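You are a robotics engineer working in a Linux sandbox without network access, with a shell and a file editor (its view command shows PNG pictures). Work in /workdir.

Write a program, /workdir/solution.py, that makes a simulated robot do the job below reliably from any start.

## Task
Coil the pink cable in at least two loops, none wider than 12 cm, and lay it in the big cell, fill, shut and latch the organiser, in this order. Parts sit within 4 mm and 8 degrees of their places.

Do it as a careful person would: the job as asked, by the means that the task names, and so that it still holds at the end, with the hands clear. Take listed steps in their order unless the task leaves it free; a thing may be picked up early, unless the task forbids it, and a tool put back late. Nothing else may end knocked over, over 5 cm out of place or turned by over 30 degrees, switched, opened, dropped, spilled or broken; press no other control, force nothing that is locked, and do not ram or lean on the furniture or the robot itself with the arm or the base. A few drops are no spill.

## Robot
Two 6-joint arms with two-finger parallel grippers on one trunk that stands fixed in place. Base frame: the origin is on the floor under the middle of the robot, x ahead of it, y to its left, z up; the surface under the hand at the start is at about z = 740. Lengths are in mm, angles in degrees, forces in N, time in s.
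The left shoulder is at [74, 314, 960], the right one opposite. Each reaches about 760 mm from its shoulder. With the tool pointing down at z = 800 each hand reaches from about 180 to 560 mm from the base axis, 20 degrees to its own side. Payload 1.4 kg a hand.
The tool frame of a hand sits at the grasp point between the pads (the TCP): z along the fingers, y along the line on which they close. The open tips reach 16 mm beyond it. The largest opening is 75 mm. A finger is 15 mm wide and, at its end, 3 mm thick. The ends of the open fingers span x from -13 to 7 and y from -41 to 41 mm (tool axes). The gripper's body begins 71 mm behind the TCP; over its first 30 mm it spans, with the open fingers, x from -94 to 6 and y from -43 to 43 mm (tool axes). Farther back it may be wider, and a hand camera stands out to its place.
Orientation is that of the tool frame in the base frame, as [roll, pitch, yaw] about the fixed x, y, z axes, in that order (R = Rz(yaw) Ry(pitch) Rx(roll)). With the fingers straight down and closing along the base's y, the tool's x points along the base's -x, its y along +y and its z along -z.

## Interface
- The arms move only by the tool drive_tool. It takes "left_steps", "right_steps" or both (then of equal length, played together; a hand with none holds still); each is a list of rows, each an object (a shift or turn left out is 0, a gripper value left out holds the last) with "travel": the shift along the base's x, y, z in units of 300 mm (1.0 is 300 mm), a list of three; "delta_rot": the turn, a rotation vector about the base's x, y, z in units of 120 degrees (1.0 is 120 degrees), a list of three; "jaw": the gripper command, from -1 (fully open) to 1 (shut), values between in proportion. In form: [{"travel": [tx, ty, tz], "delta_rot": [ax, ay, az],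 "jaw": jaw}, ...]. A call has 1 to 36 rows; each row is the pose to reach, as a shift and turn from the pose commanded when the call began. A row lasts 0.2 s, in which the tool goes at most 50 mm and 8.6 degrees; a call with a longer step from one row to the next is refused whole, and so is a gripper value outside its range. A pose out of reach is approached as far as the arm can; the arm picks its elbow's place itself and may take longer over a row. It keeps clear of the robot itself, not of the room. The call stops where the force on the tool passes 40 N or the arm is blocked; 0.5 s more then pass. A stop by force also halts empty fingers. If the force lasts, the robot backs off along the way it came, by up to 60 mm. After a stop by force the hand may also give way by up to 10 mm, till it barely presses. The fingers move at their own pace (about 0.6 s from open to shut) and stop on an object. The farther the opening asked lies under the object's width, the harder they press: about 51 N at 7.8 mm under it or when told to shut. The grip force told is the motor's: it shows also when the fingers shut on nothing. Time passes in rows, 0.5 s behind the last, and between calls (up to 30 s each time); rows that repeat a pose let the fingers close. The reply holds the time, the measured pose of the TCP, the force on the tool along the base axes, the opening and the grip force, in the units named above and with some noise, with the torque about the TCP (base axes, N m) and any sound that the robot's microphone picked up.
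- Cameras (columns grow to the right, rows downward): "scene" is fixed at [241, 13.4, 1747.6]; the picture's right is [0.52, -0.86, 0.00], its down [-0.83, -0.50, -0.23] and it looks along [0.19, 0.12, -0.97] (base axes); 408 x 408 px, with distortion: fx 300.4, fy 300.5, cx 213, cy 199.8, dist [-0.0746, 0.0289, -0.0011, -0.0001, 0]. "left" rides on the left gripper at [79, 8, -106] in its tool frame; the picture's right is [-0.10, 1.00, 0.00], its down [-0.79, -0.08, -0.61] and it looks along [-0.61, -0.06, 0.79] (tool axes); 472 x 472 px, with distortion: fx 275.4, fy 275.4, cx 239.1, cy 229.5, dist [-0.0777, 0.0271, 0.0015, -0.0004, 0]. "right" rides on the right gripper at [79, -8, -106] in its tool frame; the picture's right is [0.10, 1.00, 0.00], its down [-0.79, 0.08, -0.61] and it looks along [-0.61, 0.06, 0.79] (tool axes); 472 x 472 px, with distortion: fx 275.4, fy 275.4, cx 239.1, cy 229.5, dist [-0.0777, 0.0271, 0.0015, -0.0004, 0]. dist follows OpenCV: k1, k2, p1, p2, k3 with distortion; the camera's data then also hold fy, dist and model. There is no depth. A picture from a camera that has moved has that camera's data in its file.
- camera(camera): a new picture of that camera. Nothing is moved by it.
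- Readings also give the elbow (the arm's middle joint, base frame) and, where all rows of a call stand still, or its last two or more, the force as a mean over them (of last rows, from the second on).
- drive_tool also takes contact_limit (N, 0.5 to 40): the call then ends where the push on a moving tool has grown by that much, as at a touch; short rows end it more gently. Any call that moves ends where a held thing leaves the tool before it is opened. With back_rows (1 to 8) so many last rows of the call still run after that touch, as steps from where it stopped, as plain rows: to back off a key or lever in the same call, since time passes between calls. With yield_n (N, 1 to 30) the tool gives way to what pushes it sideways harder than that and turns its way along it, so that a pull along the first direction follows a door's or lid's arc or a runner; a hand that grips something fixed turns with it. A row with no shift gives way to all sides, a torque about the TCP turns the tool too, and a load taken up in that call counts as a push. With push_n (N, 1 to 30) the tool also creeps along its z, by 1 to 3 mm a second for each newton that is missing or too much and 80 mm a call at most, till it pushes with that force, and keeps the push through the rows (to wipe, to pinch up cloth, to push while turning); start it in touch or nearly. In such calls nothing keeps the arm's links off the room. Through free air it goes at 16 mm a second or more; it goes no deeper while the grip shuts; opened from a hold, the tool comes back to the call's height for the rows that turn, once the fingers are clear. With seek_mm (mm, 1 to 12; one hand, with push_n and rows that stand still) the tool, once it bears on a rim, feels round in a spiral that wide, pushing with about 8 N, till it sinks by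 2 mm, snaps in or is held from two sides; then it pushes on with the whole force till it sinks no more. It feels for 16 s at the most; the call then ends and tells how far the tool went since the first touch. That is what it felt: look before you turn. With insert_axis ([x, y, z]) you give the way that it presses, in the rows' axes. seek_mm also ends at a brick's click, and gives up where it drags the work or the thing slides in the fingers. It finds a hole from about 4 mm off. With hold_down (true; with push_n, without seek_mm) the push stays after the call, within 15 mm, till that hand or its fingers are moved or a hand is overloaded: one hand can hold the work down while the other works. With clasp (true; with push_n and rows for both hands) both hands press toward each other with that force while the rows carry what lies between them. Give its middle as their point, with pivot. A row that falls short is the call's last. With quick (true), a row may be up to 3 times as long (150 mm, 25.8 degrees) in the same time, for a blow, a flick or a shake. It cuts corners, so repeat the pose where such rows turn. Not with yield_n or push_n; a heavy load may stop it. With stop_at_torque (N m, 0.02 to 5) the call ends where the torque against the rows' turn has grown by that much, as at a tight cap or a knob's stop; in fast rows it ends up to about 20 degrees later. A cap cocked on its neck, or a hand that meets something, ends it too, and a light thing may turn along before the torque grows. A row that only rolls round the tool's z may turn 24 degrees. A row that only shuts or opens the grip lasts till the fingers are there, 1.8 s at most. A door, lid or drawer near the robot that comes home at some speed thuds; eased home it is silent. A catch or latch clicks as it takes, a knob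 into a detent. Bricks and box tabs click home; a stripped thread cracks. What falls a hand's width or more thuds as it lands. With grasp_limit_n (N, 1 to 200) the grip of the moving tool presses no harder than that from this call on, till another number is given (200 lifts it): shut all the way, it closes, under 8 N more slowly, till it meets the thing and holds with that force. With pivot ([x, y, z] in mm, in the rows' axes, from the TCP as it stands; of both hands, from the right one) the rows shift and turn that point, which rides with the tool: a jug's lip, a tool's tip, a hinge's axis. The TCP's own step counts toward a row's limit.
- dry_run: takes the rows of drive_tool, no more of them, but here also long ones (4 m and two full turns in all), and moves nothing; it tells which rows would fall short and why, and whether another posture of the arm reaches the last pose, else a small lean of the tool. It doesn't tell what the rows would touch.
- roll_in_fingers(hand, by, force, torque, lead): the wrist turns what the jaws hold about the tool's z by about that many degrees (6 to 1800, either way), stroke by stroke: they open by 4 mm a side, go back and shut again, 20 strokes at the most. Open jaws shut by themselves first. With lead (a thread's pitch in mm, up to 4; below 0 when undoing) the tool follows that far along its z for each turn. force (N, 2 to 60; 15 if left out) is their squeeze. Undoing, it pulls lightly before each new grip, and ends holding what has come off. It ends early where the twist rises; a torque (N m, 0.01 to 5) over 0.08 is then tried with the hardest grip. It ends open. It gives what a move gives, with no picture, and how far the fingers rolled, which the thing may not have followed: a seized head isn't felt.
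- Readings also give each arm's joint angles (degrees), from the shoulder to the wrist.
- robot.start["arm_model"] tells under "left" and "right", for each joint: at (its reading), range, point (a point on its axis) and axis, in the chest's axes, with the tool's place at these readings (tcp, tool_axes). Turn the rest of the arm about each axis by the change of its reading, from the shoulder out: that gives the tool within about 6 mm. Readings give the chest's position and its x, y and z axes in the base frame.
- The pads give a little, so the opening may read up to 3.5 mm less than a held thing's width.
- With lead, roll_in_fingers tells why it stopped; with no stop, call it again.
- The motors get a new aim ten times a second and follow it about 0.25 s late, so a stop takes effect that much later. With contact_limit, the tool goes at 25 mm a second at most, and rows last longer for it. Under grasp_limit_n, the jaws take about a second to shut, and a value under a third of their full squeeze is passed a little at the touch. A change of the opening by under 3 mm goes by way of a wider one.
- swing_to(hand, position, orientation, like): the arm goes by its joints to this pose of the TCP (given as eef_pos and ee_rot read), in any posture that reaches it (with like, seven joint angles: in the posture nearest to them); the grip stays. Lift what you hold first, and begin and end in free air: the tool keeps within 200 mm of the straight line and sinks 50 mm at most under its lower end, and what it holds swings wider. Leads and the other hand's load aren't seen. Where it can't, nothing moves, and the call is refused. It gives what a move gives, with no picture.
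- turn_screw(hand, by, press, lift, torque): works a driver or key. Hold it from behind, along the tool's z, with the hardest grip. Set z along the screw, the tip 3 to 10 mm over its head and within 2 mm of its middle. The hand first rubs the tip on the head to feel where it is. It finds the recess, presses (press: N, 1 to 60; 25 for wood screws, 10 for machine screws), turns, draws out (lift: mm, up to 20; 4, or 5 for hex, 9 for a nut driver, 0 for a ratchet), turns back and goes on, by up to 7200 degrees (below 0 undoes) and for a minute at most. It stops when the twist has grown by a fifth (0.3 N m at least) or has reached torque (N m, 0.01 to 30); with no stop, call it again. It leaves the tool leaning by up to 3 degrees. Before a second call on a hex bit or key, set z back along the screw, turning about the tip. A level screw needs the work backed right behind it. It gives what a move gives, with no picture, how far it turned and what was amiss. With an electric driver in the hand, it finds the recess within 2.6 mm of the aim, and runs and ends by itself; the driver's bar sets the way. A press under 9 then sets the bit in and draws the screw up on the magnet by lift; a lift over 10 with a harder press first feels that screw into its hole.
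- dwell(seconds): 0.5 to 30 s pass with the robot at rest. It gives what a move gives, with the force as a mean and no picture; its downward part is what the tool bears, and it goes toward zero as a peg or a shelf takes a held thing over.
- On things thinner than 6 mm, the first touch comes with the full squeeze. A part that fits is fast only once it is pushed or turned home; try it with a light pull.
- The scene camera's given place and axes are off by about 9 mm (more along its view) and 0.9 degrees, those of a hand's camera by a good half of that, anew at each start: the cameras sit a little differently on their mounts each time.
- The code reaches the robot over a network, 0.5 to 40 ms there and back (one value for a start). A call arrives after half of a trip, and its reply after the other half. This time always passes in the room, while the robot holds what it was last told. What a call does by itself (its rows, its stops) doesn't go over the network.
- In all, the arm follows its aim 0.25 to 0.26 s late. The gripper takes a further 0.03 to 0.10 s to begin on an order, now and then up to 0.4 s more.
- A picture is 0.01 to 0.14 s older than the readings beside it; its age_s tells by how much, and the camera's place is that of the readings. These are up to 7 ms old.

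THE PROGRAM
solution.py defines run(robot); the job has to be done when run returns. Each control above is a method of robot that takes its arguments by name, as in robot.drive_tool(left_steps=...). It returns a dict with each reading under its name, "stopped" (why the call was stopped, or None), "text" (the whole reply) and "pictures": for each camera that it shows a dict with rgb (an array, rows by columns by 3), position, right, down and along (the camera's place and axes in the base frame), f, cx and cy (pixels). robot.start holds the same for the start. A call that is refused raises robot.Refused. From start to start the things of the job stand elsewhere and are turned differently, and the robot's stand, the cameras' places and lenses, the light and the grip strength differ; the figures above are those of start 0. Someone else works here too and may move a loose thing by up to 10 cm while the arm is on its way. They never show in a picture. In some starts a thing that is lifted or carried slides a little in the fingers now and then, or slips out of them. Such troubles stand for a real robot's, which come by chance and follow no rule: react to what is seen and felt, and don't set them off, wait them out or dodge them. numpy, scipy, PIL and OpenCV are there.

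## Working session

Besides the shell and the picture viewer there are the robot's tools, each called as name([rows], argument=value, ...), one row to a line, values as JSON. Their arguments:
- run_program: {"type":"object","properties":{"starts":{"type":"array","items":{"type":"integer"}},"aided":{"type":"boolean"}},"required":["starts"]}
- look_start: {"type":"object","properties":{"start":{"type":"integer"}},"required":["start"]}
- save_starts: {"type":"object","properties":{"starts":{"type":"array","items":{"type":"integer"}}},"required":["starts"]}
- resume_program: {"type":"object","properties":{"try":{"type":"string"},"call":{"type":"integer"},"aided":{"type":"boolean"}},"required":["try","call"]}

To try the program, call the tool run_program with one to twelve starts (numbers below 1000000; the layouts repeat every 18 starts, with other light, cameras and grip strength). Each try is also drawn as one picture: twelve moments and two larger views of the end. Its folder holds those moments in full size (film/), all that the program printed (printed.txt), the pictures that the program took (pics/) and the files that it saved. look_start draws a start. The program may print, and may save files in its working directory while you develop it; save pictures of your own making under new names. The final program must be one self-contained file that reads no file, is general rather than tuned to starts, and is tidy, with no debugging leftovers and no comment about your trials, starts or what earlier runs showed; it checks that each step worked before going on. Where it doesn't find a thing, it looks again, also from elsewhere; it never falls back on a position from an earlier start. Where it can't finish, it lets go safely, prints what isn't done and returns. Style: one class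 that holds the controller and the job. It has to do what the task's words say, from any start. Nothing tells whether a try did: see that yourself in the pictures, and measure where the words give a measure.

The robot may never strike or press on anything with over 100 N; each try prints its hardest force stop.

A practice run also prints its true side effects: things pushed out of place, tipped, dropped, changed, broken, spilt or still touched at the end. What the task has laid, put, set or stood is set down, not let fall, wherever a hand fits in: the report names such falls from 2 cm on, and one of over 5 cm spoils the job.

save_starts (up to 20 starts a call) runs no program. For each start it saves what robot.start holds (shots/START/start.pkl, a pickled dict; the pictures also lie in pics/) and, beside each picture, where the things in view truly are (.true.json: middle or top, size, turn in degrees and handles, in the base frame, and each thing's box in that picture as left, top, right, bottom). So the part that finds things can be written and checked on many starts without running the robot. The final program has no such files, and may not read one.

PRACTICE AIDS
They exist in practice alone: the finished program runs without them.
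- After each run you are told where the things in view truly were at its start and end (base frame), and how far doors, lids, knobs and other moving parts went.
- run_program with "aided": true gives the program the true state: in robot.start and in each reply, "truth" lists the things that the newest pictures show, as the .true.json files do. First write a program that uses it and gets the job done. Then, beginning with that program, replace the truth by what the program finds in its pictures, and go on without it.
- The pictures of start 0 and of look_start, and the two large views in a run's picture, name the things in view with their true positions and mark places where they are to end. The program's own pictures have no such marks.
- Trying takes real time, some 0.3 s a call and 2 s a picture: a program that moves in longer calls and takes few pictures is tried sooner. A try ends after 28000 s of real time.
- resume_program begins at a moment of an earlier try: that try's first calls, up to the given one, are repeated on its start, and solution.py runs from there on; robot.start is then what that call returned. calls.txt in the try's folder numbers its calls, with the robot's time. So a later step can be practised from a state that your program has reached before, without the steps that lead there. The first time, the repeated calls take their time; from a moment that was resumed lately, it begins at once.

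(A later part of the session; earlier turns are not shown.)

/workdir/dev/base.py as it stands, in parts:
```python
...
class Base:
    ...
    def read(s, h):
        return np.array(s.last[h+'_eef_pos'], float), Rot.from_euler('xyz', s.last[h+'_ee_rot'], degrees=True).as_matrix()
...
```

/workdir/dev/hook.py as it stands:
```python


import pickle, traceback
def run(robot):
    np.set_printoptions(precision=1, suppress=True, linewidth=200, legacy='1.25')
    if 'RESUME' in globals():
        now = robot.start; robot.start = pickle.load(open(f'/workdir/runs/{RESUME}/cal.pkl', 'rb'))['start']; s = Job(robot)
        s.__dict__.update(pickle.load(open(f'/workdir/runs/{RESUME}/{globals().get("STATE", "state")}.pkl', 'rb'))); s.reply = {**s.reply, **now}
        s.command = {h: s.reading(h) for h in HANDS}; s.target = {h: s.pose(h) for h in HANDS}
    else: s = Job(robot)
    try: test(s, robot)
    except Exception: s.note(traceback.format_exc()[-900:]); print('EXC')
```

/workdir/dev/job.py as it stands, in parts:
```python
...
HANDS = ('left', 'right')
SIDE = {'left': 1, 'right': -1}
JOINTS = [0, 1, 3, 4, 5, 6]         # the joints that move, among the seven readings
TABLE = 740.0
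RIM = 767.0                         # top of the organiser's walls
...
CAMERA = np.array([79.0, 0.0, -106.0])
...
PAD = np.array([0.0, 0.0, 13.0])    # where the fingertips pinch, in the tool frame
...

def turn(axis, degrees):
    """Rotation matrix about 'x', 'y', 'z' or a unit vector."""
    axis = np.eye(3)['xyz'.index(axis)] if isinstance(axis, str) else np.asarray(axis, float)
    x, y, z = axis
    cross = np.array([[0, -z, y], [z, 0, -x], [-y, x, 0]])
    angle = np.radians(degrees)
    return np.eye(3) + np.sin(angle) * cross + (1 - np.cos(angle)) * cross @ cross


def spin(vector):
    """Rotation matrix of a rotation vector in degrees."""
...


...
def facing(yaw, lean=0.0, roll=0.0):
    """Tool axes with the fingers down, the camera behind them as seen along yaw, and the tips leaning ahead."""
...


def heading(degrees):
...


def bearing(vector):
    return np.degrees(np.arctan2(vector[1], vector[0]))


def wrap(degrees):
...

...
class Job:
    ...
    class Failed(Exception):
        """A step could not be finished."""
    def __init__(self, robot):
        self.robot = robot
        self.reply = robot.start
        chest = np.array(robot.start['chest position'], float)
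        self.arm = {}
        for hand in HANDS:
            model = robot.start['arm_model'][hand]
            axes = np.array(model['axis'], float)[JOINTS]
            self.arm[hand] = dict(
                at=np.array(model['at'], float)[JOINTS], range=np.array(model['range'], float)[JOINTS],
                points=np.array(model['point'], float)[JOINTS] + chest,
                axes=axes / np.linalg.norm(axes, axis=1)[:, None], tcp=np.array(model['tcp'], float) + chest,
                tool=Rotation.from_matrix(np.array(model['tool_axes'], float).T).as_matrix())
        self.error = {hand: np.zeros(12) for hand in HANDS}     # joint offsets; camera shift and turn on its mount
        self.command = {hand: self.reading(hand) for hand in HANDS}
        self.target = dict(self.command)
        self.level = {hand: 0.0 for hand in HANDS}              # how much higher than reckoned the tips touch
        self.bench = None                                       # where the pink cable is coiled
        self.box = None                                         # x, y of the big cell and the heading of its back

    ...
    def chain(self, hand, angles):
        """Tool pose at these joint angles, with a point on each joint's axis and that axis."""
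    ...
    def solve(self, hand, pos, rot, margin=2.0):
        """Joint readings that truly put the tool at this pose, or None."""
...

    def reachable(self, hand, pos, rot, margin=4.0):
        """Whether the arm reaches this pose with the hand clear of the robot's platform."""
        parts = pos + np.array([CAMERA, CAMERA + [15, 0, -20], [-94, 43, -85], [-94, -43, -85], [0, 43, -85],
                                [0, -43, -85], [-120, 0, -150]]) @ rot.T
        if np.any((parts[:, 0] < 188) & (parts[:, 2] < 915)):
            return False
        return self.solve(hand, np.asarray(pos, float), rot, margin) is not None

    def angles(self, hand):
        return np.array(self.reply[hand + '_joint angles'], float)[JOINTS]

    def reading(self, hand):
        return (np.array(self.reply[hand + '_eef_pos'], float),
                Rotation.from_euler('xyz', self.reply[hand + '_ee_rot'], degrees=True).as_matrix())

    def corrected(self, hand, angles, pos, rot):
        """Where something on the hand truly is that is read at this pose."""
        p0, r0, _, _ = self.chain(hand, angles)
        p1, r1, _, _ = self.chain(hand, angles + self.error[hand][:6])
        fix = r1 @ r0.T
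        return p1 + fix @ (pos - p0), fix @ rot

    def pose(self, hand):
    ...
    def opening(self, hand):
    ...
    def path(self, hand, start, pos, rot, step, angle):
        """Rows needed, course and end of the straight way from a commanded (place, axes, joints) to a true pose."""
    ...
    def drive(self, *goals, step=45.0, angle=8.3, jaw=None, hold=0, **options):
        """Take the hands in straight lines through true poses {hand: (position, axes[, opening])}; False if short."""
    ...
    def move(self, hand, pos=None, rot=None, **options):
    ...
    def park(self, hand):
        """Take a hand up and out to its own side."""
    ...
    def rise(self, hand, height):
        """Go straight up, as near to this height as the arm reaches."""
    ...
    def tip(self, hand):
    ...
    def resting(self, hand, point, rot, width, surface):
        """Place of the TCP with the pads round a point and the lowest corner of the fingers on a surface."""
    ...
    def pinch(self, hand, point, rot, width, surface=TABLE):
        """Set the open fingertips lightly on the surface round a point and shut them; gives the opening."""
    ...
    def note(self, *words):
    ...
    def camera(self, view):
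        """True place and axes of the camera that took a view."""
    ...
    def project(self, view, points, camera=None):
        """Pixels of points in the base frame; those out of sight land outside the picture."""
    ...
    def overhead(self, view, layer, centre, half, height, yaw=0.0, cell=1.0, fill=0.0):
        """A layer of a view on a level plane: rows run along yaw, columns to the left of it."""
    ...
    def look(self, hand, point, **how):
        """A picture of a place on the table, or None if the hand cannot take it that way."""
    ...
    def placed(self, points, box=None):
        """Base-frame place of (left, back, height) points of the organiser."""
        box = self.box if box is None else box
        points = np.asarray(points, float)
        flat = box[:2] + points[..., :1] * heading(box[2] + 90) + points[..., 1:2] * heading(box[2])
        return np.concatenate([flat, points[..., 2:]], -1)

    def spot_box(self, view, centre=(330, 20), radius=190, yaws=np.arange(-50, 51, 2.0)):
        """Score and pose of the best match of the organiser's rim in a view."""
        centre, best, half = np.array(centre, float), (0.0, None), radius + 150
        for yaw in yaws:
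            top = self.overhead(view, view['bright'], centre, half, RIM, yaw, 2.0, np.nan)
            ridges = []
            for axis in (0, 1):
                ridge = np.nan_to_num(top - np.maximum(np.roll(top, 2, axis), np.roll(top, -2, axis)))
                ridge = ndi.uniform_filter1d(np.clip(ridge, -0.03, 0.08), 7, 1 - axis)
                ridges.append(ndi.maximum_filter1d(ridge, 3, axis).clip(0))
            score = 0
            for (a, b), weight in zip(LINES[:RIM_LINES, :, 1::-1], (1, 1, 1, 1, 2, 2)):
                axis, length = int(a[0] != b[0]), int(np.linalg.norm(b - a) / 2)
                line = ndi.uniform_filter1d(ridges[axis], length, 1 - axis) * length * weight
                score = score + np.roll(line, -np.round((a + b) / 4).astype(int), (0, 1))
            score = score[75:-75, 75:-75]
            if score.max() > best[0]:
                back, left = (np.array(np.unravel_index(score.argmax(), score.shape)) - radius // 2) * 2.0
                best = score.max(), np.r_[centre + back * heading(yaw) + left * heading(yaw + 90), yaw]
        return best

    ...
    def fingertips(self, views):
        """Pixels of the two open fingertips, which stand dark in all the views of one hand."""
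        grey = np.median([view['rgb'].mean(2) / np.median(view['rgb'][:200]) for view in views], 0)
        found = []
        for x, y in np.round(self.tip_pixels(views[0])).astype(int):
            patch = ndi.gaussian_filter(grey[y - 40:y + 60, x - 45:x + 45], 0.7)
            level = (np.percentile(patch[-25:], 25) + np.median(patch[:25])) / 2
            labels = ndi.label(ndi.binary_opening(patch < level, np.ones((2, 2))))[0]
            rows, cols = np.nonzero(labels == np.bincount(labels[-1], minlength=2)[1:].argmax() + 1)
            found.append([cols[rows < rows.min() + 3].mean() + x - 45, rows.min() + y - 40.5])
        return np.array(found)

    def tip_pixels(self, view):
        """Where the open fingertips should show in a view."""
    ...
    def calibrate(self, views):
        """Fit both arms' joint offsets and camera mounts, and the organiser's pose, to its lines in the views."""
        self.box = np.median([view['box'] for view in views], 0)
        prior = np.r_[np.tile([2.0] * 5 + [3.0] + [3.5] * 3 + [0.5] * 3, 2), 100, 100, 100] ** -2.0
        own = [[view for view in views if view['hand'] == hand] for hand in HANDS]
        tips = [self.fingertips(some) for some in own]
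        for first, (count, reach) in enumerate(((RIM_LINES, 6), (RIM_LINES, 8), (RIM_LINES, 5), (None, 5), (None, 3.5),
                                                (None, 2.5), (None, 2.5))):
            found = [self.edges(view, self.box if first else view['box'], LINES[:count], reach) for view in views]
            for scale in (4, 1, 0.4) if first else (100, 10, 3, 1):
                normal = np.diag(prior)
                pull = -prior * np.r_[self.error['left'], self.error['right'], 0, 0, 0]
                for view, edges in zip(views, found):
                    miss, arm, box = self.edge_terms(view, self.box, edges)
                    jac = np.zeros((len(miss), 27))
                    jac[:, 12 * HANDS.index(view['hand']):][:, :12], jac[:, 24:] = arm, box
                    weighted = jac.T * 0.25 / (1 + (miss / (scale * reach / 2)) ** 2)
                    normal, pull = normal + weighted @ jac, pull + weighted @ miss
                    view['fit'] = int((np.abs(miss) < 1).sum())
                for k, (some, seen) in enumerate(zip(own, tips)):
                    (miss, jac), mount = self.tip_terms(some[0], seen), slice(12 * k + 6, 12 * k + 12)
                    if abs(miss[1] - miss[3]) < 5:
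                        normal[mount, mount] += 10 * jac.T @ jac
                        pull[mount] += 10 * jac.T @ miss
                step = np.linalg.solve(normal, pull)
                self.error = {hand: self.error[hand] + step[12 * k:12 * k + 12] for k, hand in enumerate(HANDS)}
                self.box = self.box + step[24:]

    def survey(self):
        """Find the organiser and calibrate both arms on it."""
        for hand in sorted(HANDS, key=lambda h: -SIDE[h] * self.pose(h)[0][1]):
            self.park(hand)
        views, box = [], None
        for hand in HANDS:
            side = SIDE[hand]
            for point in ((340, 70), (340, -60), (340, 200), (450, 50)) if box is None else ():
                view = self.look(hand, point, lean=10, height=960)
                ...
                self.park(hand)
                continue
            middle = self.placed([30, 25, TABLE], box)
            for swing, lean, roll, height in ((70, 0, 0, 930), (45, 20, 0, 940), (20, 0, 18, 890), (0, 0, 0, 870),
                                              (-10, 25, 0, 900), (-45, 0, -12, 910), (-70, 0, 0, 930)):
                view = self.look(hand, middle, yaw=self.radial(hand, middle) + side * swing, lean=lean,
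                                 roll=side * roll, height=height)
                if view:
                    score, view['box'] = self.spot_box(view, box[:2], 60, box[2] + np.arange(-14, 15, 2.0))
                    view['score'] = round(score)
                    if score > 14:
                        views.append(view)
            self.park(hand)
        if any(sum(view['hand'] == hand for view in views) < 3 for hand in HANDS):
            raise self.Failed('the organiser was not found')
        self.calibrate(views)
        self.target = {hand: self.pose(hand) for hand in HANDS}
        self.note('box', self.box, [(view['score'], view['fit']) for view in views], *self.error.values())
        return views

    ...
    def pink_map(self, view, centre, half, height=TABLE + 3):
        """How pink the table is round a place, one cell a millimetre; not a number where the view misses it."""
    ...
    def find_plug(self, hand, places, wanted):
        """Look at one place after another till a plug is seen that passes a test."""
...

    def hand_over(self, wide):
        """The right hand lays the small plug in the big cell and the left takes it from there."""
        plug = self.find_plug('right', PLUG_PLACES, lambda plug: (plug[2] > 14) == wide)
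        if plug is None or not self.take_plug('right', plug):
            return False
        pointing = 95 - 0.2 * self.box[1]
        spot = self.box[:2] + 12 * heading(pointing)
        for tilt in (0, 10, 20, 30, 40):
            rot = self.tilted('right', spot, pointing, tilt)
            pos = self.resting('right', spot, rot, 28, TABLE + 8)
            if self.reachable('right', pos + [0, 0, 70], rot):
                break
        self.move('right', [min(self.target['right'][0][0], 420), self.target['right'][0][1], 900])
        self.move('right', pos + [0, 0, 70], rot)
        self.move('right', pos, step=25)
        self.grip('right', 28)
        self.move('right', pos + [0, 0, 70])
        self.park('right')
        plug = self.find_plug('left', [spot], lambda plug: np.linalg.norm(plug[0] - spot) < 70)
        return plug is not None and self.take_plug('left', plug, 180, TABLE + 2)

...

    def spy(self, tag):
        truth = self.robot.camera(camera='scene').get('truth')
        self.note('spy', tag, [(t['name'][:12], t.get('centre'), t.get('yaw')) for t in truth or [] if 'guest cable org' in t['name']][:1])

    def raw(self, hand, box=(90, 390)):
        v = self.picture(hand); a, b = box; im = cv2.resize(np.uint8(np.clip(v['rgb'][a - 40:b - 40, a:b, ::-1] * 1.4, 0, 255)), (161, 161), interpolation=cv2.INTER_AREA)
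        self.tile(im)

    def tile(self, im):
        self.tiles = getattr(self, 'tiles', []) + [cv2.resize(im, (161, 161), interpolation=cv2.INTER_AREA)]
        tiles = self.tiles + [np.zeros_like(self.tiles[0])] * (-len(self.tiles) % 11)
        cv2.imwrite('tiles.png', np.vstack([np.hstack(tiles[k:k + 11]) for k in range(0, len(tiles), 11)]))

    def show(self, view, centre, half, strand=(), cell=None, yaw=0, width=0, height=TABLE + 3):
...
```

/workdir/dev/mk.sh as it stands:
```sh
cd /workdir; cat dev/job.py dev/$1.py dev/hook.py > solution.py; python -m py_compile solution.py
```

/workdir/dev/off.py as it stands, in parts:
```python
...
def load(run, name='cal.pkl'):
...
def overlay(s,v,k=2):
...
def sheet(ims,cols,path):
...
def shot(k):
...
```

```bash
cd /workdir; ls runs/*/cal.pkl | wc -l; cat > dev/cal_all.py <<'E'
import sys,glob; sys.path.insert(0,'/workdir/dev')
from off import *
seen=set()
for f in sorted(glob.glob('/workdir/runs/*/cal.pkl'))[::-1]:
    run=f.split('/')[-2]; k=int(run.split('start')[1])
    if k in seen or int(run[:3])<16: continue
    seen.add(k); s,d=load(run); T=shot(k%18)[2]; o=T['guest cable organiser']; yaw=o['yaw']+90; c=np.array(o['centre'][:2])-33.5*heading(yaw+90)
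    V=d['views']; print(run,np.round(s.box-np.r_[c,yaw],1),[v['fit'] for v in V],'max',np.abs(s.error['left'][:6]).max().round(1),np.abs(s.error['right'][:6]).max().round(1))
    if '-v' in sys.argv and k in (103,41):
        for v in V: print('  ',v['hand'],v['box']-np.r_[c,yaw],v['score'])
        print(s.error)
E
OMP_NUM_THREADS=1 python dev/cal_all.py -v
```

```text
105
043_start97 [ 16.6 -11.6  -2.6] [441, 399, 436, 398, 294, 401, 394, 453, 405, 433, 398, 447, 336, 315] max 6.0 2.8
043_start79 [ 17.4 -13.8  -2.8] [478, 412, 397, 431, 263, 426, 426, 461, 372, 416, 371, 456, 338, 335] max 6.1 3.2
043_start59 [-3.6 -8.4 -1.4] [389, 247, 293, 421, 379, 311, 370, 484, 238, 386, 485, 428, 294, 390] max 2.3 1.7
043_start38 [-3.3 -3.9 -0. ] [491, 429, 426, 495, 406, 484, 446, 410, 384, 349, 436, 430, 453, 460] max 2.6 2.4
043_start20 [-3.4 -1.3  0.2] [517, 395, 434, 491, 392, 325, 380, 466, 303, 351, 466, 477, 432, 384] max 3.2 2.3
043_start2 [-3.6 -2.4 -0. ] [452, 404, 447, 504, 404, 487, 413, 450, 270, 305, 408, 387, 427, 416] max 3.0 2.3
042_start41 [ 6.   1.8 -1.1] [454, 247, 274, 436, 403, 307, 396, 143, 96, 232, 416, 431, 80, 216] max 2.4 4.4
   left [-1.9 10.7 -1. ] 29
   left [ 6.1 12.   1. ] 17
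   left [ 8.9 15.4  1. ] 26
   left [16.9 12.4  1. ] 22
   left [3.9 2.2 1. ] 33
   left [-7.7  3.6  1. ] 32
   left [-2.4  1.6  1. ] 31
   right [-7.1 19.5 -3. ] 33
   right [-11.7  22.3  -5. ] 25
   right [-18.1  16.1  -5. ] 27
   right [-10.9  18.1  -3. ] 30
   right [-2.  32.2 -1. ] 22
   right [-5.7 19.9 -1. ] 33
   right [-9.7 20.7 -3. ] 35
{'left': array([-0.2, -0.1,  0.9, -2.4,  0.6, -1.4,  2.2, -5.7, 10.2, -0.4, -0.4,  0.2]), 'right': array([ -0.6,  -4.4,   4.3,  -1. ,   2.7,  -2.3, -19.1, -10.5,  15. ,  -2.6,   3.3,  -0.2])}
041_start67 [-5.1  1.4  0.6] [500, 403, 444, 495, 414, 353, 382, 442, 421, 445, 454] max 4.0 2.7
041_start13 [-4.2 -2.2  0.2] [483, 391, 438, 468, 363, 279, 323, 421, 383, 406, 474, 411] max 4.0 2.3
041_start103 [24.  48.2 10. ] [485, 376, 369, 454, 370, 321, 294, 129, 149, 66, 107] max 9.8 7.3
   left [12.  6.  4.] 30
   left [17.8  3.4  4. ] 26
   left [13.1 -0.   2. ] 27
   left [9.4 2.5 2. ] 28
   left [17.5  1.4  4. ] 31
   left [11.8  4.   4. ] 27
   left [15.4  1.7  2. ] 36
   right [10.9 34.3  4. ] 20
   right [11.4 38.2  4. ] 21
   right [ 2.8 27.7  2. ] 19
   right [ 9.  34.5  4. ] 18
{'left': array([-9.8, -0.6,  1.3,  0.8, -2.9, -3.3,  1.4, -2.2,  0.9,  0.2, -0.3, -0. ]), 'right': array([ 2.2, -1.2,  1.3, -3.9,  3.1, -7.3, -3.3, -1.6,  7. ,  0.5,  0.8,  0.3])}
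040_start85 [-2.6 -1.5  0.5] [514, 395, 390, 462, 411, 222, 350, 477, 437, 469, 510] max 3.6 2.9
040_start49 [-3.5 -2.4  0.8] [483, 403, 398, 393, 428, 404, 358, 397, 410, 465, 483] max 3.5 2.4
040_start31 [-3.1 -1.5 -0.2] [463, 399, 385, 465, 435, 424, 272, 457, 387, 490, 509, 363] max 3.6 2.5
023_start7 [ 17.1 -14.3  -2.7] [470, 411, 449, 366, 320, 368, 492, 443, 380, 431, 343, 479, 337, 340] max 6.5 3.3
023_start4 [9.6 5.2 1.8] [474, 374, 425, 490, 393, 423, 331, 496, 376, 442, 478, 397, 520, 426] max 1.7 2.6
023_start1 [-2.7  7.8  1. ] [496, 359, 417, 494, 438, 364, 281, 474, 379, 422, 456, 429, 456, 393] max 4.0 4.2
```

```bash
cd /workdir; cat > dev/cal_dbg.py <<'E'
import sys,glob; sys.path.insert(0,'/workdir/dev')
from off import *
ims=[]
for run in ('042_start41','041_start103','043_start59','043_start97'):
    s,d=load(run); V=d['views']; s.error={h:np.zeros(12) for h in HANDS}
    for h in HANDS:
        own=[v for v in V if v['hand']==h]; f=s.fingertips(own); print(run,h,(f-s.tip_pixels(own[0])).ravel())
        im=np.uint8(np.clip(np.median([v['rgb'] for v in own],0)[...,::-1]*1.5,0,255)).copy()
        for p in f: cv2.circle(im,tuple(np.int32(p)),2,(0,0,255),-1)
        ims.append(im[130:330,90:390])
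sheet(ims,4,'/workdir/v/a.png')
s,d=load('041_start103'); s.error={h:np.zeros(12) for h in HANDS}
ims=[]
for v in d['views'][7:]: s.box=v['box']; ims.append(overlay(s,v,1)[:300])
sheet(ims,4,'/workdir/v/b.png')
E
OMP_NUM_THREADS=1 python dev/cal_dbg.py
```

```text
042_start41 left [ 5.8 12.5 15.6 11.3]
042_start41 right [ 0.4 -3.4 27.4 -3.9]
041_start103 left [5.1 1.  5.3 1.9]
041_start103 right [ 2.1  5.8 10.5  6.3]
043_start59 left [-4.6  5.3 -8.5  5. ]
043_start59 right [-13.3   0.6  -0.7   2.1]
043_start97 left [-4.7 -6.1 -6.6 -5.5]
043_start97 right [ 2.   2.2 -2.   0.3]
```

View /workdir/v/a.png

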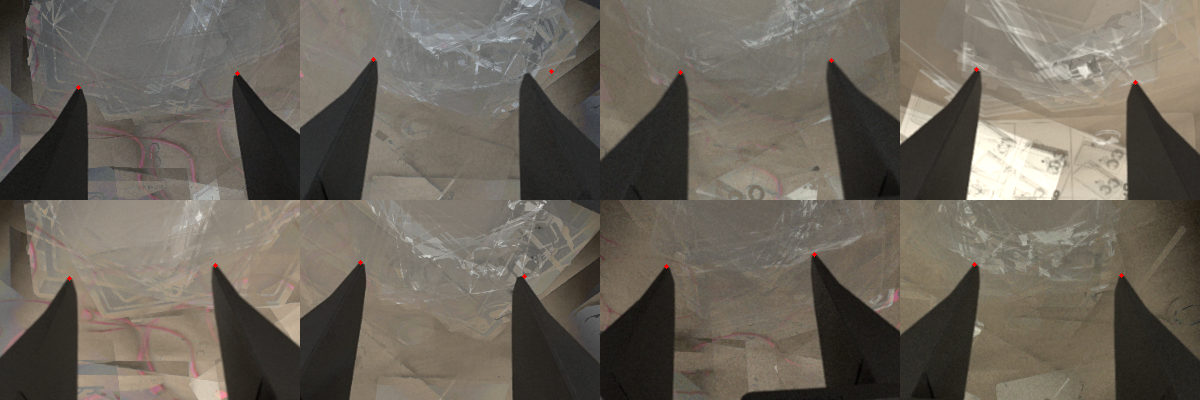

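View /workdir/v/b.png

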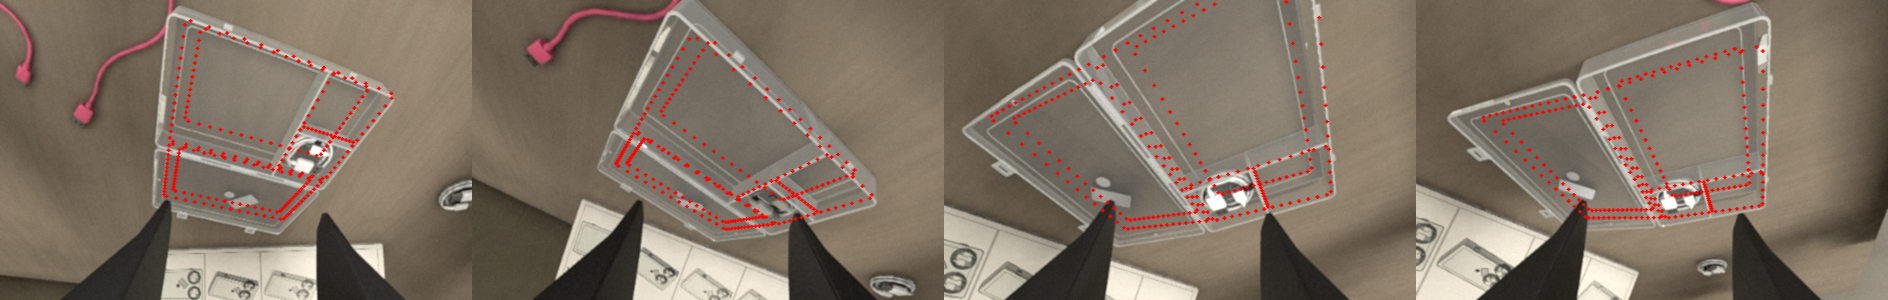

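```bash
cd /workdir; python - <<'E'
s=open('dev/job.py').read()
s=s.replace("""        return np.concatenate([flat, points[..., 2:]], -1)
""","""        return np.concatenate([flat, points[..., 2:] + sum(box[3:])], -1)
""")
s=s.replace('''    def spot_box(self, view, centre=(330, 20), radius=190, yaws=np.arange(-50, 51, 2.0)):
        """Score and pose of the best match of the organiser's rim in a view."""
        centre, best, half = np.array(centre, float), (0.0, None), radius + 150
        for yaw in yaws:
            top = self.overhead(view, view['bright'], centre, half, RIM, yaw, 2.0, np.nan)''','''    def spot_box(self, view, centre=(330, 20), radius=190, yaws=np.arange(-50, 51, 2.0), lifts=(0,)):
        """Score and pose (x, y, heading, seeming lift) of the best match of the organiser's rim in a view."""
        centre, best, half = np.array(centre, float), (0.0, None), radius + 150
        for yaw, lift in product(yaws, lifts):
            top = self.overhead(view, view['bright'], centre, half, RIM + lift, yaw, 2.0, np.nan)''')
s=s.replace("left * heading(yaw + 90), yaw]\n        return best","left * heading(yaw + 90), yaw, lift]\n        return best")
s=s.replace("""        grey = np.median([view['rgb'].mean(2) / np.median(view['rgb'][:200]) for view in views], 0)""","""        grey = np.percentile([view['rgb'].mean(2) / np.median(view['rgb'][:200]) for view in views], 75, 0)""")
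s=s.replace("level = (np.percentile(patch[-25:], 25) + np.median(patch[:25])) / 2","level = 0.55 * np.percentile(patch[-25:], 25) + 0.45 * np.percentile(patch[:25], 15)")
s=s.replace("""        self.box = np.median([view['box'] for view in views], 0)
        prior""","""        self.box = np.median([view['box'][:3] for view in views], 0)
        prior""")
s=s.replace("if abs(miss[1] - miss[3]) < 5:","if abs(miss[1] - miss[3]) < 5 and abs(miss[0] - miss[2]) < 18:")
s=s.replace("""                    score, view['box'] = self.spot_box(view, box[:2], 60, box[2] + np.arange(-14, 15, 2.0))
                    view['score'] = round(score)
                    if score > 14:
                        views.append(view)
            self.park(hand)
        if any(sum(view['hand'] == hand for view in views) < 3 for hand in HANDS):
            raise self.Failed('the organiser was not found')
        self.calibrate(views)
""","""                    views.append(view)
            self.park(hand)
        self.register(views, box)
""")
s=s.replace('''    def survey(self):''','''    def register(self, views, box):
        """Match the organiser in each view and calibrate; again from the result while some views do not fit."""
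        for attempt in range(3):
            for view in views:
                view['score'], view['box'] = self.spot_box(view, box[:2], 60, box[2] + np.arange(-14, 15, 2.0),
                                                           np.arange(-32, 33, 8.0))
            good = [view for view in views if view['score'] > 14]
            if any(sum(view['hand'] == hand for view in good) < 3 for hand in HANDS):
                raise self.Failed('the organiser was not found')
            self.calibrate(good)
            box = self.box
            if min(view['fit'] for view in good) > 200:
                break

    def survey(self):''')
s=s.replace("[(view['score'], view['fit']) for view in views]","[(round(view['score']), view.get('fit')) for view in views]")
open('dev/job.py','w').write(s)
E
cat > dev/cal_re.py <<'E'
import sys,glob,time; sys.path.insert(0,'/workdir/dev')
from off import *
for run in sys.argv[1:]:
    k=int(run.split('start')[1]); s,d=load(run); T=shot(k%18)[2]; o=T['guest cable organiser']; yaw=o['yaw']+90; c=np.array(o['centre'][:2])-33.5*heading(yaw+90)
    V=d['views']; s.error={h:np.zeros(12) for h in HANDS}; t=time.time(); s.register(V,V[0]['box'])
    print(run,np.round(s.box-np.r_[c,yaw],1),[v['fit'] for v in V],[round(v['score']) for v in V],round(time.time()-t)); print('   ',*s.error.values())
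E
OMP_NUM_THREADS=1 python dev/cal_re.py 042_start41 041_start103 043_start59 041_start13; tail -3 v/oA.txt
```

```text
042_start41 [-6.2 -7.7 -1.9] [456, 304, 260, 410, 341, 317, 350, 509, 321, 413, 500, 401, 391, 354] [33, 19, 30, 29, 33, 36, 37, 33, 26, 27, 30, 32, 33, 36] 11
    [ 2.1 -0.1  0.9 -2.4  0.4 -0.2  2.9 -6.6 10.6 -0.7 -0.6 -0. ] [-1.  -0.1  1.2  1.8  1.6 -1.3 -3.2 -2.9  1.9 -0.7 -0.  -0.6]
041_start103 [-6.6 -1.7  0.6] [488, 379, 369, 452, 368, 316, 294, 449, 416, 454, 471] [31, 30, 27, 30, 31, 32, 36, 29, 31, 28, 30] 7
    [-0.5 -0.5  1.2  0.8 -2.9 -3.3  1.6 -2.1  0.8  0.2 -0.4 -0. ] [-1.3  0.4  0.9  2.7 -2.4  1.5 -0.5 -0.8  8.8  0.6 -0.5  0.6]
043_start59 [-5.3 -9.8 -1.3] [390, 263, 294, 417, 365, 311, 367, 517, 300, 420, 491, 432, 354, 382] [34, 18, 30, 28, 34, 34, 36, 33, 24, 27, 30, 31, 34, 37] 9
    [ 2.5  0.   0.7 -2.3  0.4  0.9  7.1  0.8 -0.5 -1.2 -1.4 -0.3] [-1.1  0.1  1.   2.   1.6 -1.7 -2.8  2.5  7.1 -0.6 -0.2 -0.8]
041_start13 [-4.4 -2.1  0.2] [482, 394, 430, 470, 365, 284, 319, 423, 382, 404, 474, 404] [31, 33, 32, 29, 29, 30, 33, 31, 32, 29, 30, 21] 8
    [-0.8 -0.5  1.3  0.3 -2.7 -4.  -5.2  1.   4.2  0.4 -0.2 -0.2] [-1.5  0.1  1.1  2.3 -2.1  2.   1.8 -2.  -2.6  0.4  0.3 -0.4]
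5 med 7.61 best 3.35 lim 0.32
6 med 3.15 best 1.57 lim 0.00
7 med 9.10 best 5.05 lim 0.56
```

```bash
cd /workdir; cp dev/job.py dev/job_fork.py; python - <<'E'
s=open('dev/job.py').read()
a=s.index("    def hand_over(self, wide):"); b=s.index("    def spy(self, tag):")
new='''    def cable_map(self, places):
        """Pink map of the right half of the table from several views, and the plugs that they show."""
        top, plugs = 0.0, []
        for place in places:
            view = self.look('right', place, yaw=0.6 * self.radial('right', place), lean=5, height=950)
            if view:
                top = np.fmax(top, self.pink_map(view, MAP_CENTRE, MAP_HALF))
                plugs += [plug + (np.linalg.norm(plug[0] - place),) for plug in self.plugs(view, place, 200)]
        kept = []
        for plug in sorted(plugs, key=lambda plug: plug[3]):
            if all(np.linalg.norm(plug[0] - other[0]) > 18 for other in kept):
                kept.append(plug[:3])
        return top, sorted(kept, key=lambda plug: -plug[2])

    @staticmethod
    def trace(top, cell, course, length):
        """Cells, 4 mm apart, of the pinkest smooth line that leaves a cell of a map, and how pink each is."""
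        score = ndi.gaussian_filter(np.clip(np.nan_to_num(top), 0, 0.7), 1.0)
        swings = np.arange(-21, 22, 3.5)
        cells, courses, totals, steps = np.array([cell], float), np.array([course], float), np.zeros(1), []
        for _ in range(int(length / 4)):
            courses = (courses[:, None] + swings).ravel()
            cells = np.repeat(cells, len(swings), 0) + 4 * heading(courses).T
            pink = ndi.map_coordinates(score, cells.T, order=1)
            totals = (totals[:, None] - 0.0005 * swings ** 2).ravel() + pink
            order = np.argsort(-totals)
            bins = np.round(np.c_[cells / 3, courses / 12][order]).astype(int) @ [1 << 24, 1 << 12, 1]
            keep = order[np.sort(np.unique(bins, return_index=True)[1])[:300]]
            cells, courses, totals = cells[keep], courses[keep], totals[keep]
            steps.append((cells, pink[keep], keep // len(swings)))
        best, line = 0, []
        for cells, pink, parents in steps[::-1]:
            line.append([*cells[best], pink[best]])
            best = parents[best]
        return np.array(line)[::-1, :2], np.array(line)[::-1, 2]

    def cable(self):
        """The cable as it lies, as points 4 mm apart from the wide plug on, or None."""
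        top, plugs = self.cable_map(CABLE_PLACES)
        origin = MAP_CENTRE - MAP_HALF
        for point, pointing, width in plugs:
            cells, pink = self.trace(top, point - 12 * heading(pointing) - origin, pointing + 180, CABLE)
            self.note('cable', np.round(point), round(pointing), width, pink.mean(), (pink < 0.25).sum())
            self.plot(top, cells)
            if (pink < 0.25).sum() < 20:
                return (cells + origin)[::1 if width > 14 else -1]
        return None

    def near_box(self, point, margin):
        back, left = ((point[:2] - self.box[:2]) @ heading(self.box[2] + k) for k in (0, 90))
        return -65 - margin < back < 195 + margin and -67 - margin < left < 134 + margin

    def strand_grip(self, hand, line, indices, leans):
        """The first of these points of the cable that a hand can pinch cleanly, with its axes and yaw."""
        for k in indices:
            others = np.delete(line, slice(max(k - 9, 0), k + 10), 0)
            if self.near_box(line[k], 25) or np.linalg.norm(others - line[k], axis=1).min() < 24:
                continue
            for lean, flip in product(leans, (0, 180)):
                yaw = wrap(bearing(line[k + 3] - line[k - 3]) + flip)
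                rot = facing(yaw, lean)
                pos = self.resting(hand, line[k], rot, 28, TABLE)
                if (hand == 'right' or not flip and -125 < yaw < -35) and all(
                        self.reachable(hand, pos + [0, 0, up], rot, 10) for up in (-8, 50)):
                    return k, yaw, lean
        return None

    def take_middle(self):
        """Get the middle of the cable into the left fingers, after the right has brought it within their reach."""
        for attempt in range(4):
            line = self.cable()
            if line is None:
                continue
            middle = len(line) // 2
            outward = middle + np.array(sorted(range(-45, 46), key=lambda k: abs(k + 0.4)))
            grip = self.strand_grip('left', line, outward[:11], (20, 30, 38))
            if grip:
                k, yaw, lean = grip
                self.park('right')
                self.move('left', self.resting('left', line[k], facing(yaw, lean), 28, RIM + 60), facing(yaw, lean))
                self.pinch('left', line[k], facing(yaw, lean), 28)
                return lean
            grip = self.strand_grip('right', line, outward, (0, 15, -15, 30, -30))
            if grip is None:
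                continue
            k, yaw, lean = grip
            swing = np.clip(wrap(-80 - bearing(line[middle + 3] - line[middle - 3])), -50, 50)
            spot = [max(line[middle, 0], 290), min(max(line[middle, 1], -190), self.box[1] - 150)]
            spot = spot + turn('z', swing)[:2, :2] @ (line[k] - line[middle])
            self.note('fetch', line[middle], k - middle, line[k], round(yaw), lean, spot, round(swing))
            self.pinch('right', line[k], facing(yaw, lean), 28)
            surface = RIM + 6 if self.near_box(spot, 25) else TABLE + 6
            beyond = spot + 25 * heading(bearing(spot - line[k]))
            self.sweep('right', [(*line[k], 800, yaw), (*beyond, 815, yaw + swing), (*spot, surface, yaw + swing)], lean)
            self.grip('right', 28)
            self.rise('right', 850)
        return None

    def sweep(self, hand, waypoints, pitch=0.0, wish=(0.0, 0.0), **options):
        """Carry the fingertips through (x, y, z, yaw), leaning as needed and turning as far as the wrist goes."""
        waypoints = np.array(waypoints, float)
        dense = [waypoints[0]]
        for a, b in zip(waypoints, waypoints[1:]):
            count = int(max(np.linalg.norm((b - a)[:3]) / 80, abs(b[3] - a[3]) / 24)) + 1
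            dense += list(np.linspace(a, b, count + 1)[1:])
        goals, lean, leans = [], np.array(wish, float), []
        for *point, yaw in dense[::-1]:
            radial = self.radial(hand, point)
            for room in (116, 110, 102, 90):
                turned = np.clip(yaw, radial - room, radial + room)
                found = self.posture(hand, np.array(point), turned, pitch, 0.7 * lean + 0.3 * np.array(wish))
                if found:
                    *goal, lean = found
                    goals.append({hand: goal})
                    leans.append((round(turned), *lean))
                    break
            else:
                leans.append((round(yaw), 'none'))
        self.note('sweep', leans[::-1])
        self.yaw = leans[0][0]
        return bool(goals) and self.drive(*goals[::-1], **options)

    def posture(self, hand, point, yaw, pitch, wish):
        """The pose with the fingertips at a point whose lean is nearest to a wished one, with that lean."""
        for lean in LEANS[np.argsort(np.linalg.norm(LEANS - wish, axis=1))][:60]:
            rot = spin([-lean[1], lean[0], 0]) @ facing(yaw, pitch)
            if self.reachable(hand, point - rot @ PAD, rot):
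                return point - rot @ PAD, rot, lean
        return None

    def settle(self, hand):
        """Make up for the joints' give, so that the hand truly stands where it was sent."""
        pos, rot = self.target[hand]
        self.move(hand, pos + np.clip(pos - self.pose(hand)[0], -12, 12), step=20)

    def anchor(self, pitch, course, height=34.0):
        """Hold the middle of the cable over the left side of the big cell, with the hand leaning out of the way."""
        point = np.r_[self.box[:2] + [0, 52], TABLE + height]
        for roll, more in sorted(product((45, 38, 30), (0, 10, 20, 30)), key=lambda option: option[1] - option[0]):
            rot = turn(np.r_[heading(course), 0], roll) @ facing(course, pitch + more)
            if self.reachable('left', point - rot @ PAD, rot):
                self.note('anchor', roll, more, pitch)
                return point - rot @ PAD, rot
        raise self.Failed('the left hand cannot hold the cable over the big cell')

    def grip_plug(self, plug, sense):
        """Grip a plug with the right hand turned as far back as it goes; gives the hand's yaw and lean."""
        for close in (False, True):
            point, pointing, width = plug
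            radial = self.radial('right', point)
            yaw = radial - sense * 138 + sense * ((sense * (pointing - radial) + 138) % 180)
            for yaw, lean in product((np.clip(yaw, radial - 112, radial + 112), yaw + 180 * sense), (0, 12, -12, 24, -24, 36)):
                pos = self.resting('right', point, facing(yaw, lean), 36, TABLE)
                front = (pos + np.array([[-130, 0, -130], CAMERA]) @ facing(yaw, lean).T)[:, 0].max()
                if abs(yaw - radial) < 114 and front < max(570, point[0] + 45) and all(
                        self.reachable('right', pos + [0, 0, up], facing(yaw, lean)) for up in (-8, 50)):
                    break
            else:
                return None
            if not close:
                view = self.look('right', point, yaw=0.6 * radial, height=880)
                near = [seen for seen in (self.plugs(view, point, 110) if view else []) if abs(seen[2] - width) < 3.5]
                plug = min(near or [plug], key=lambda seen: np.linalg.norm(seen[0] - point))
        self.move('right', self.resting('right', point, facing(yaw, lean), 36, RIM + 50), facing(yaw, lean))
        held = 8 < self.pinch('right', point, facing(yaw, lean), 36) < 18
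        self.note('grip', np.round(point), round(pointing), 'yaw', round(yaw), lean, self.opening('right'))
        if not held:
            self.grip('right', 36)
            self.rise('right', 850)
            return None
        return yaw, lean, pointing + wrap(2 * (yaw - pointing)) / 2

    def let_go(self, hand):
        self.grip(hand, self.opening(hand) + 12, hold=1)
        pos, rot = self.target[hand]
        self.move(hand, pos - 70 * rot[:, 2] if rot[2, 2] < -0.8 else pos + [0, 0, 70], step=25)

    def lobe(self, sense, pointing, places):
        """Turn one plug round, stroke by stroke, and lay its half of the cable in the big cell as a loop."""
        course, path = LOBES[sense]
        goal = course + path[-1][3]
        for stroke in range(5):
            plug = self.find_plug('right', places, lambda plug: (plug[2] > 14) == (sense < 0))
            grip = plug and self.grip_plug(plug, sense)
            if not grip:
                continue
            yaw, lean, seen = grip
            pointing += wrap(seen - pointing + sense * 60) - sense * 60
            start = (*self.tip('right')[:2], 800, yaw)
            limit = self.radial('right', self.box) + sense * 114
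            self.note('stroke', sense, 'pointing', round(pointing), 'can', round(pointing + limit - yaw), 'goal', goal)
            if sense * (pointing + limit - yaw - goal) > -45:
                way = [(*(self.box[:2] + w[:2]), TABLE + w[2], yaw + sense * max(0, sense * (course + w[3] - pointing)))
                       for w in np.array(path)]
                self.sweep('right', [start] + way, lean, (0, -15))
                self.snap('laid')
                self.let_go('right')
                return True
            spot = np.array([max(self.box[0] + 30, 330), self.box[1] - 160])
            limit = self.radial('right', spot) + sense * 116
            self.sweep('right', [start, (*(spot + [20, -20]), 830, (yaw + limit) / 2), (*spot, 790, limit), (*spot, TABLE + 6, limit)], lean)
            pointing += self.yaw - yaw
            self.note('turned to', round(pointing))
            self.let_go('right')
            self.snap('turned')
            places = [spot, spot + [60, -100], spot + [-50, -100]] + places
        return False

    def plot(self, top, cells):
        im = cv2.cvtColor(np.uint8(np.clip(np.nan_to_num(top, nan=.3), 0, 1) * 255), cv2.COLOR_GRAY2BGR)
        for k, c in enumerate(cells[::4]): cv2.circle(im, (int(c[1]), int(c[0])), 9 if k == len(cells) // 8 else 2, (0, 0, 255), -1)
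        im = np.vstack([im, np.zeros((im.shape[1] - im.shape[0], im.shape[1], 3), np.uint8)])
        self.tile(im[::-1, ::-1].copy())

    def snap(self, tag='', half=260):
        shot = self.robot.camera(camera='scene')['pictures']['scene']
        view = dict(focal=np.array([shot['f'], shot['fy']]), middle=np.array([shot['cx'], shot['cy']]), dist=np.array(shot['dist'], float))
        cam = np.array(shot['position'], float), np.array([shot['right'], shot['down'], shot['along']], float).T
        g = np.linspace(half, -half, 240); P = np.dstack([*np.meshgrid(self.box[0] + g, self.box[1] - 90 + g, indexing='ij'), np.full((240, 240), 750)])
        px = self.project(view, P, cam).astype(np.float32); im = cv2.remap(np.asarray(shot['rgb'], np.float32), px[..., 0], px[..., 1], cv2.INTER_CUBIC)
        im = np.uint8(np.clip(im[..., ::-1] * 110 / im.mean(), 0, 255)).copy(); cv2.putText(im, tag, (3, 14), 0, .5, (0, 255, 255), 1); self.tile(im)

'''
s=s[:a]+new+s[b:]
s=s.replace("(161, 161)","(240, 240)").replace("% 11","% 8").replace("k + 11","k + 8").replace("len(tiles), 11","len(tiles), 8")
a=s.index("    def reachable("); b=s.index("    def angles(")
s=s[:a]+'''    def reachable(self, hand, pos, rot, margin=4.0):
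        """Whether the arm reaches this pose with the hand clear of the robot's platform and of the other hand."""
        if self.platform_gap(pos, rot) < -8 or self.hand_gap(pos, rot, *self.pose(OTHER[hand])) < 10:
            return False
        angles = self.solve(hand, np.asarray(pos, float), rot, margin)
        if angles is None:
            return False
        read = self.chain(hand, angles)[:2]
        return self.platform_gap(*read) > 4 and self.hand_gap(*read, *self.reading(OTHER[hand])) > 18

    @staticmethod
    def platform_gap(pos, rot):
        points = pos + OUTLINE @ rot.T
        return np.hypot(np.maximum(points[:, 0] - 143, 0), np.maximum(np.abs(points[:, 2] - 827) - 25, 0)).min() - 34

    @staticmethod
    def hand_gap(pos, rot, other_pos, other_rot):
        ours, theirs = pos + BALLS[:, :3] @ rot.T, other_pos + BALLS[:, :3] @ other_rot.T
        return (np.linalg.norm(ours[:, None] - theirs, axis=2) - BALLS[:, 3:] - BALLS[:, 3]).min()

'''+s[b:]
s=s.replace("JOINTS = [0","OTHER = {'left': 'right', 'right': 'left'}\nJOINTS = [0")
s=s.replace("\n\n\ndef turn(axis",'''
CABLE_PLACES = [(260, -130), (260, -390), (400, -400), (400, -130), (540, -120), (540, -350)]
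CABLE = 885.0
MAP_CENTRE, MAP_HALF = np.array([400.0, -220.0]), np.array([280, 420])
OUTLINE = np.array([[90, 7, -126], [90, -7, -126], [-88, 46, -72], [-88, -46, -72], [-3, 51, -56], [-3, -51, -56],
                    [0, 22, 5], [0, -22, 5], [-57, 27, -173], [-57, -27, -173], [-100, 0, -165]], float)
BALLS = np.array([[-3, 0, 8, 12], [-12, 0, -15, 20], [-25, 0, -42, 30], [-15, 22, -86, 25], [-15, -22, -86, 25],
                  [-70, 22, -86, 25], [-70, -22, -86, 25], [-44, 0, -135, 42], [-44, 0, -190, 45], [-95, 0, -165, 35],
                  [-44, 0, -250, 45], [85, 0, -118, 28], [40, 0, -115, 20]], float)
LEANS = np.array([lean for lean in product(range(-48, 49, 8), repeat=2) if np.hypot(*lean) < 52])
LOBES = {1: (180, [(-10, -38, 282, 264), (95, -52, 236, 401), (17, -40, 189, 446), (-64, -47, 91, 436), (-84, -52, 117, 469), (-20, -28, 20, 453)]),
         -1: (0, [(10, -38, 282, -230), (-95, -52, 236, -367), (-17, -40, 189, -412), (64, -47, 91, -402), (84, -52, 117, -435), (20, -28, 20, -419)])}


def turn(axis''',1)
s=s.replace("        self.bench = None                                       # where the pink cable is coiled\n","")
open('dev/job.py','w').write(s)
E
cat > dev/t_p7.py <<'E'

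def test(s, robot):
    views = s.survey()
    pickle.dump(dict(views=views, error=s.error, box=s.box, start={k: v for k, v in robot.start.items() if k != 'pictures'}), open('cal.pkl', 'wb'))
    pitch = s.take_middle()
    if pitch is None: return s.note('no middle')
    s.rise('left', 830)
    pos, rot = s.anchor(pitch, -170)
    s.move('left', pos + [0, 20, 50], rot); s.move('left', pos, rot, step=25); s.settle('left')
    s.note('anchor err', s.pose('left')[0] - pos)
    s.snap('anchor')
    pickle.dump(dict(error=s.error, box=s.box, level=s.level), open('state.pkl', 'wb'))
    def cell():
        v = s.look('right', s.box[:2] + [0, -30], yaw=s.radial('right', s.box), height=900, lean=15)
        if v: s.show(v, s.box[:2] + [0, -40], 170)
    cell()
    places = [s.box[:2] + p for p in ([100, -250], [0, -330], [150, -130], [150, -400])]
    s.note('B', s.lobe(1, 320, places)); cell()
    s.note('A', s.lobe(-1, -40, places)); cell()
E
sh dev/mk.sh t_p7; tail -12 v/oA.txt
```

```text
13 med 7.51 best 3.77 lim 0.44
14 med 2.27 best 2.48 lim 0.33
15 med 3.21 best 1.67 lim 0.61
16 med 1.40 best 1.29 lim 0.32
17 med 3.18 best 2.12 lim 0.00
18 med 5.21 best 2.95 lim 0.06
19 med 8.03 best 2.68 lim 0.08
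20 med 5.09 best 2.44 lim 0.00
21 med 5.39 best 2.89 lim 0.00
22 med 5.01 best 1.56 lim 0.09
23 med 6.81 best 2.95 lim 0.00
24 med 1.78 best 1.27 lim 0.00
```

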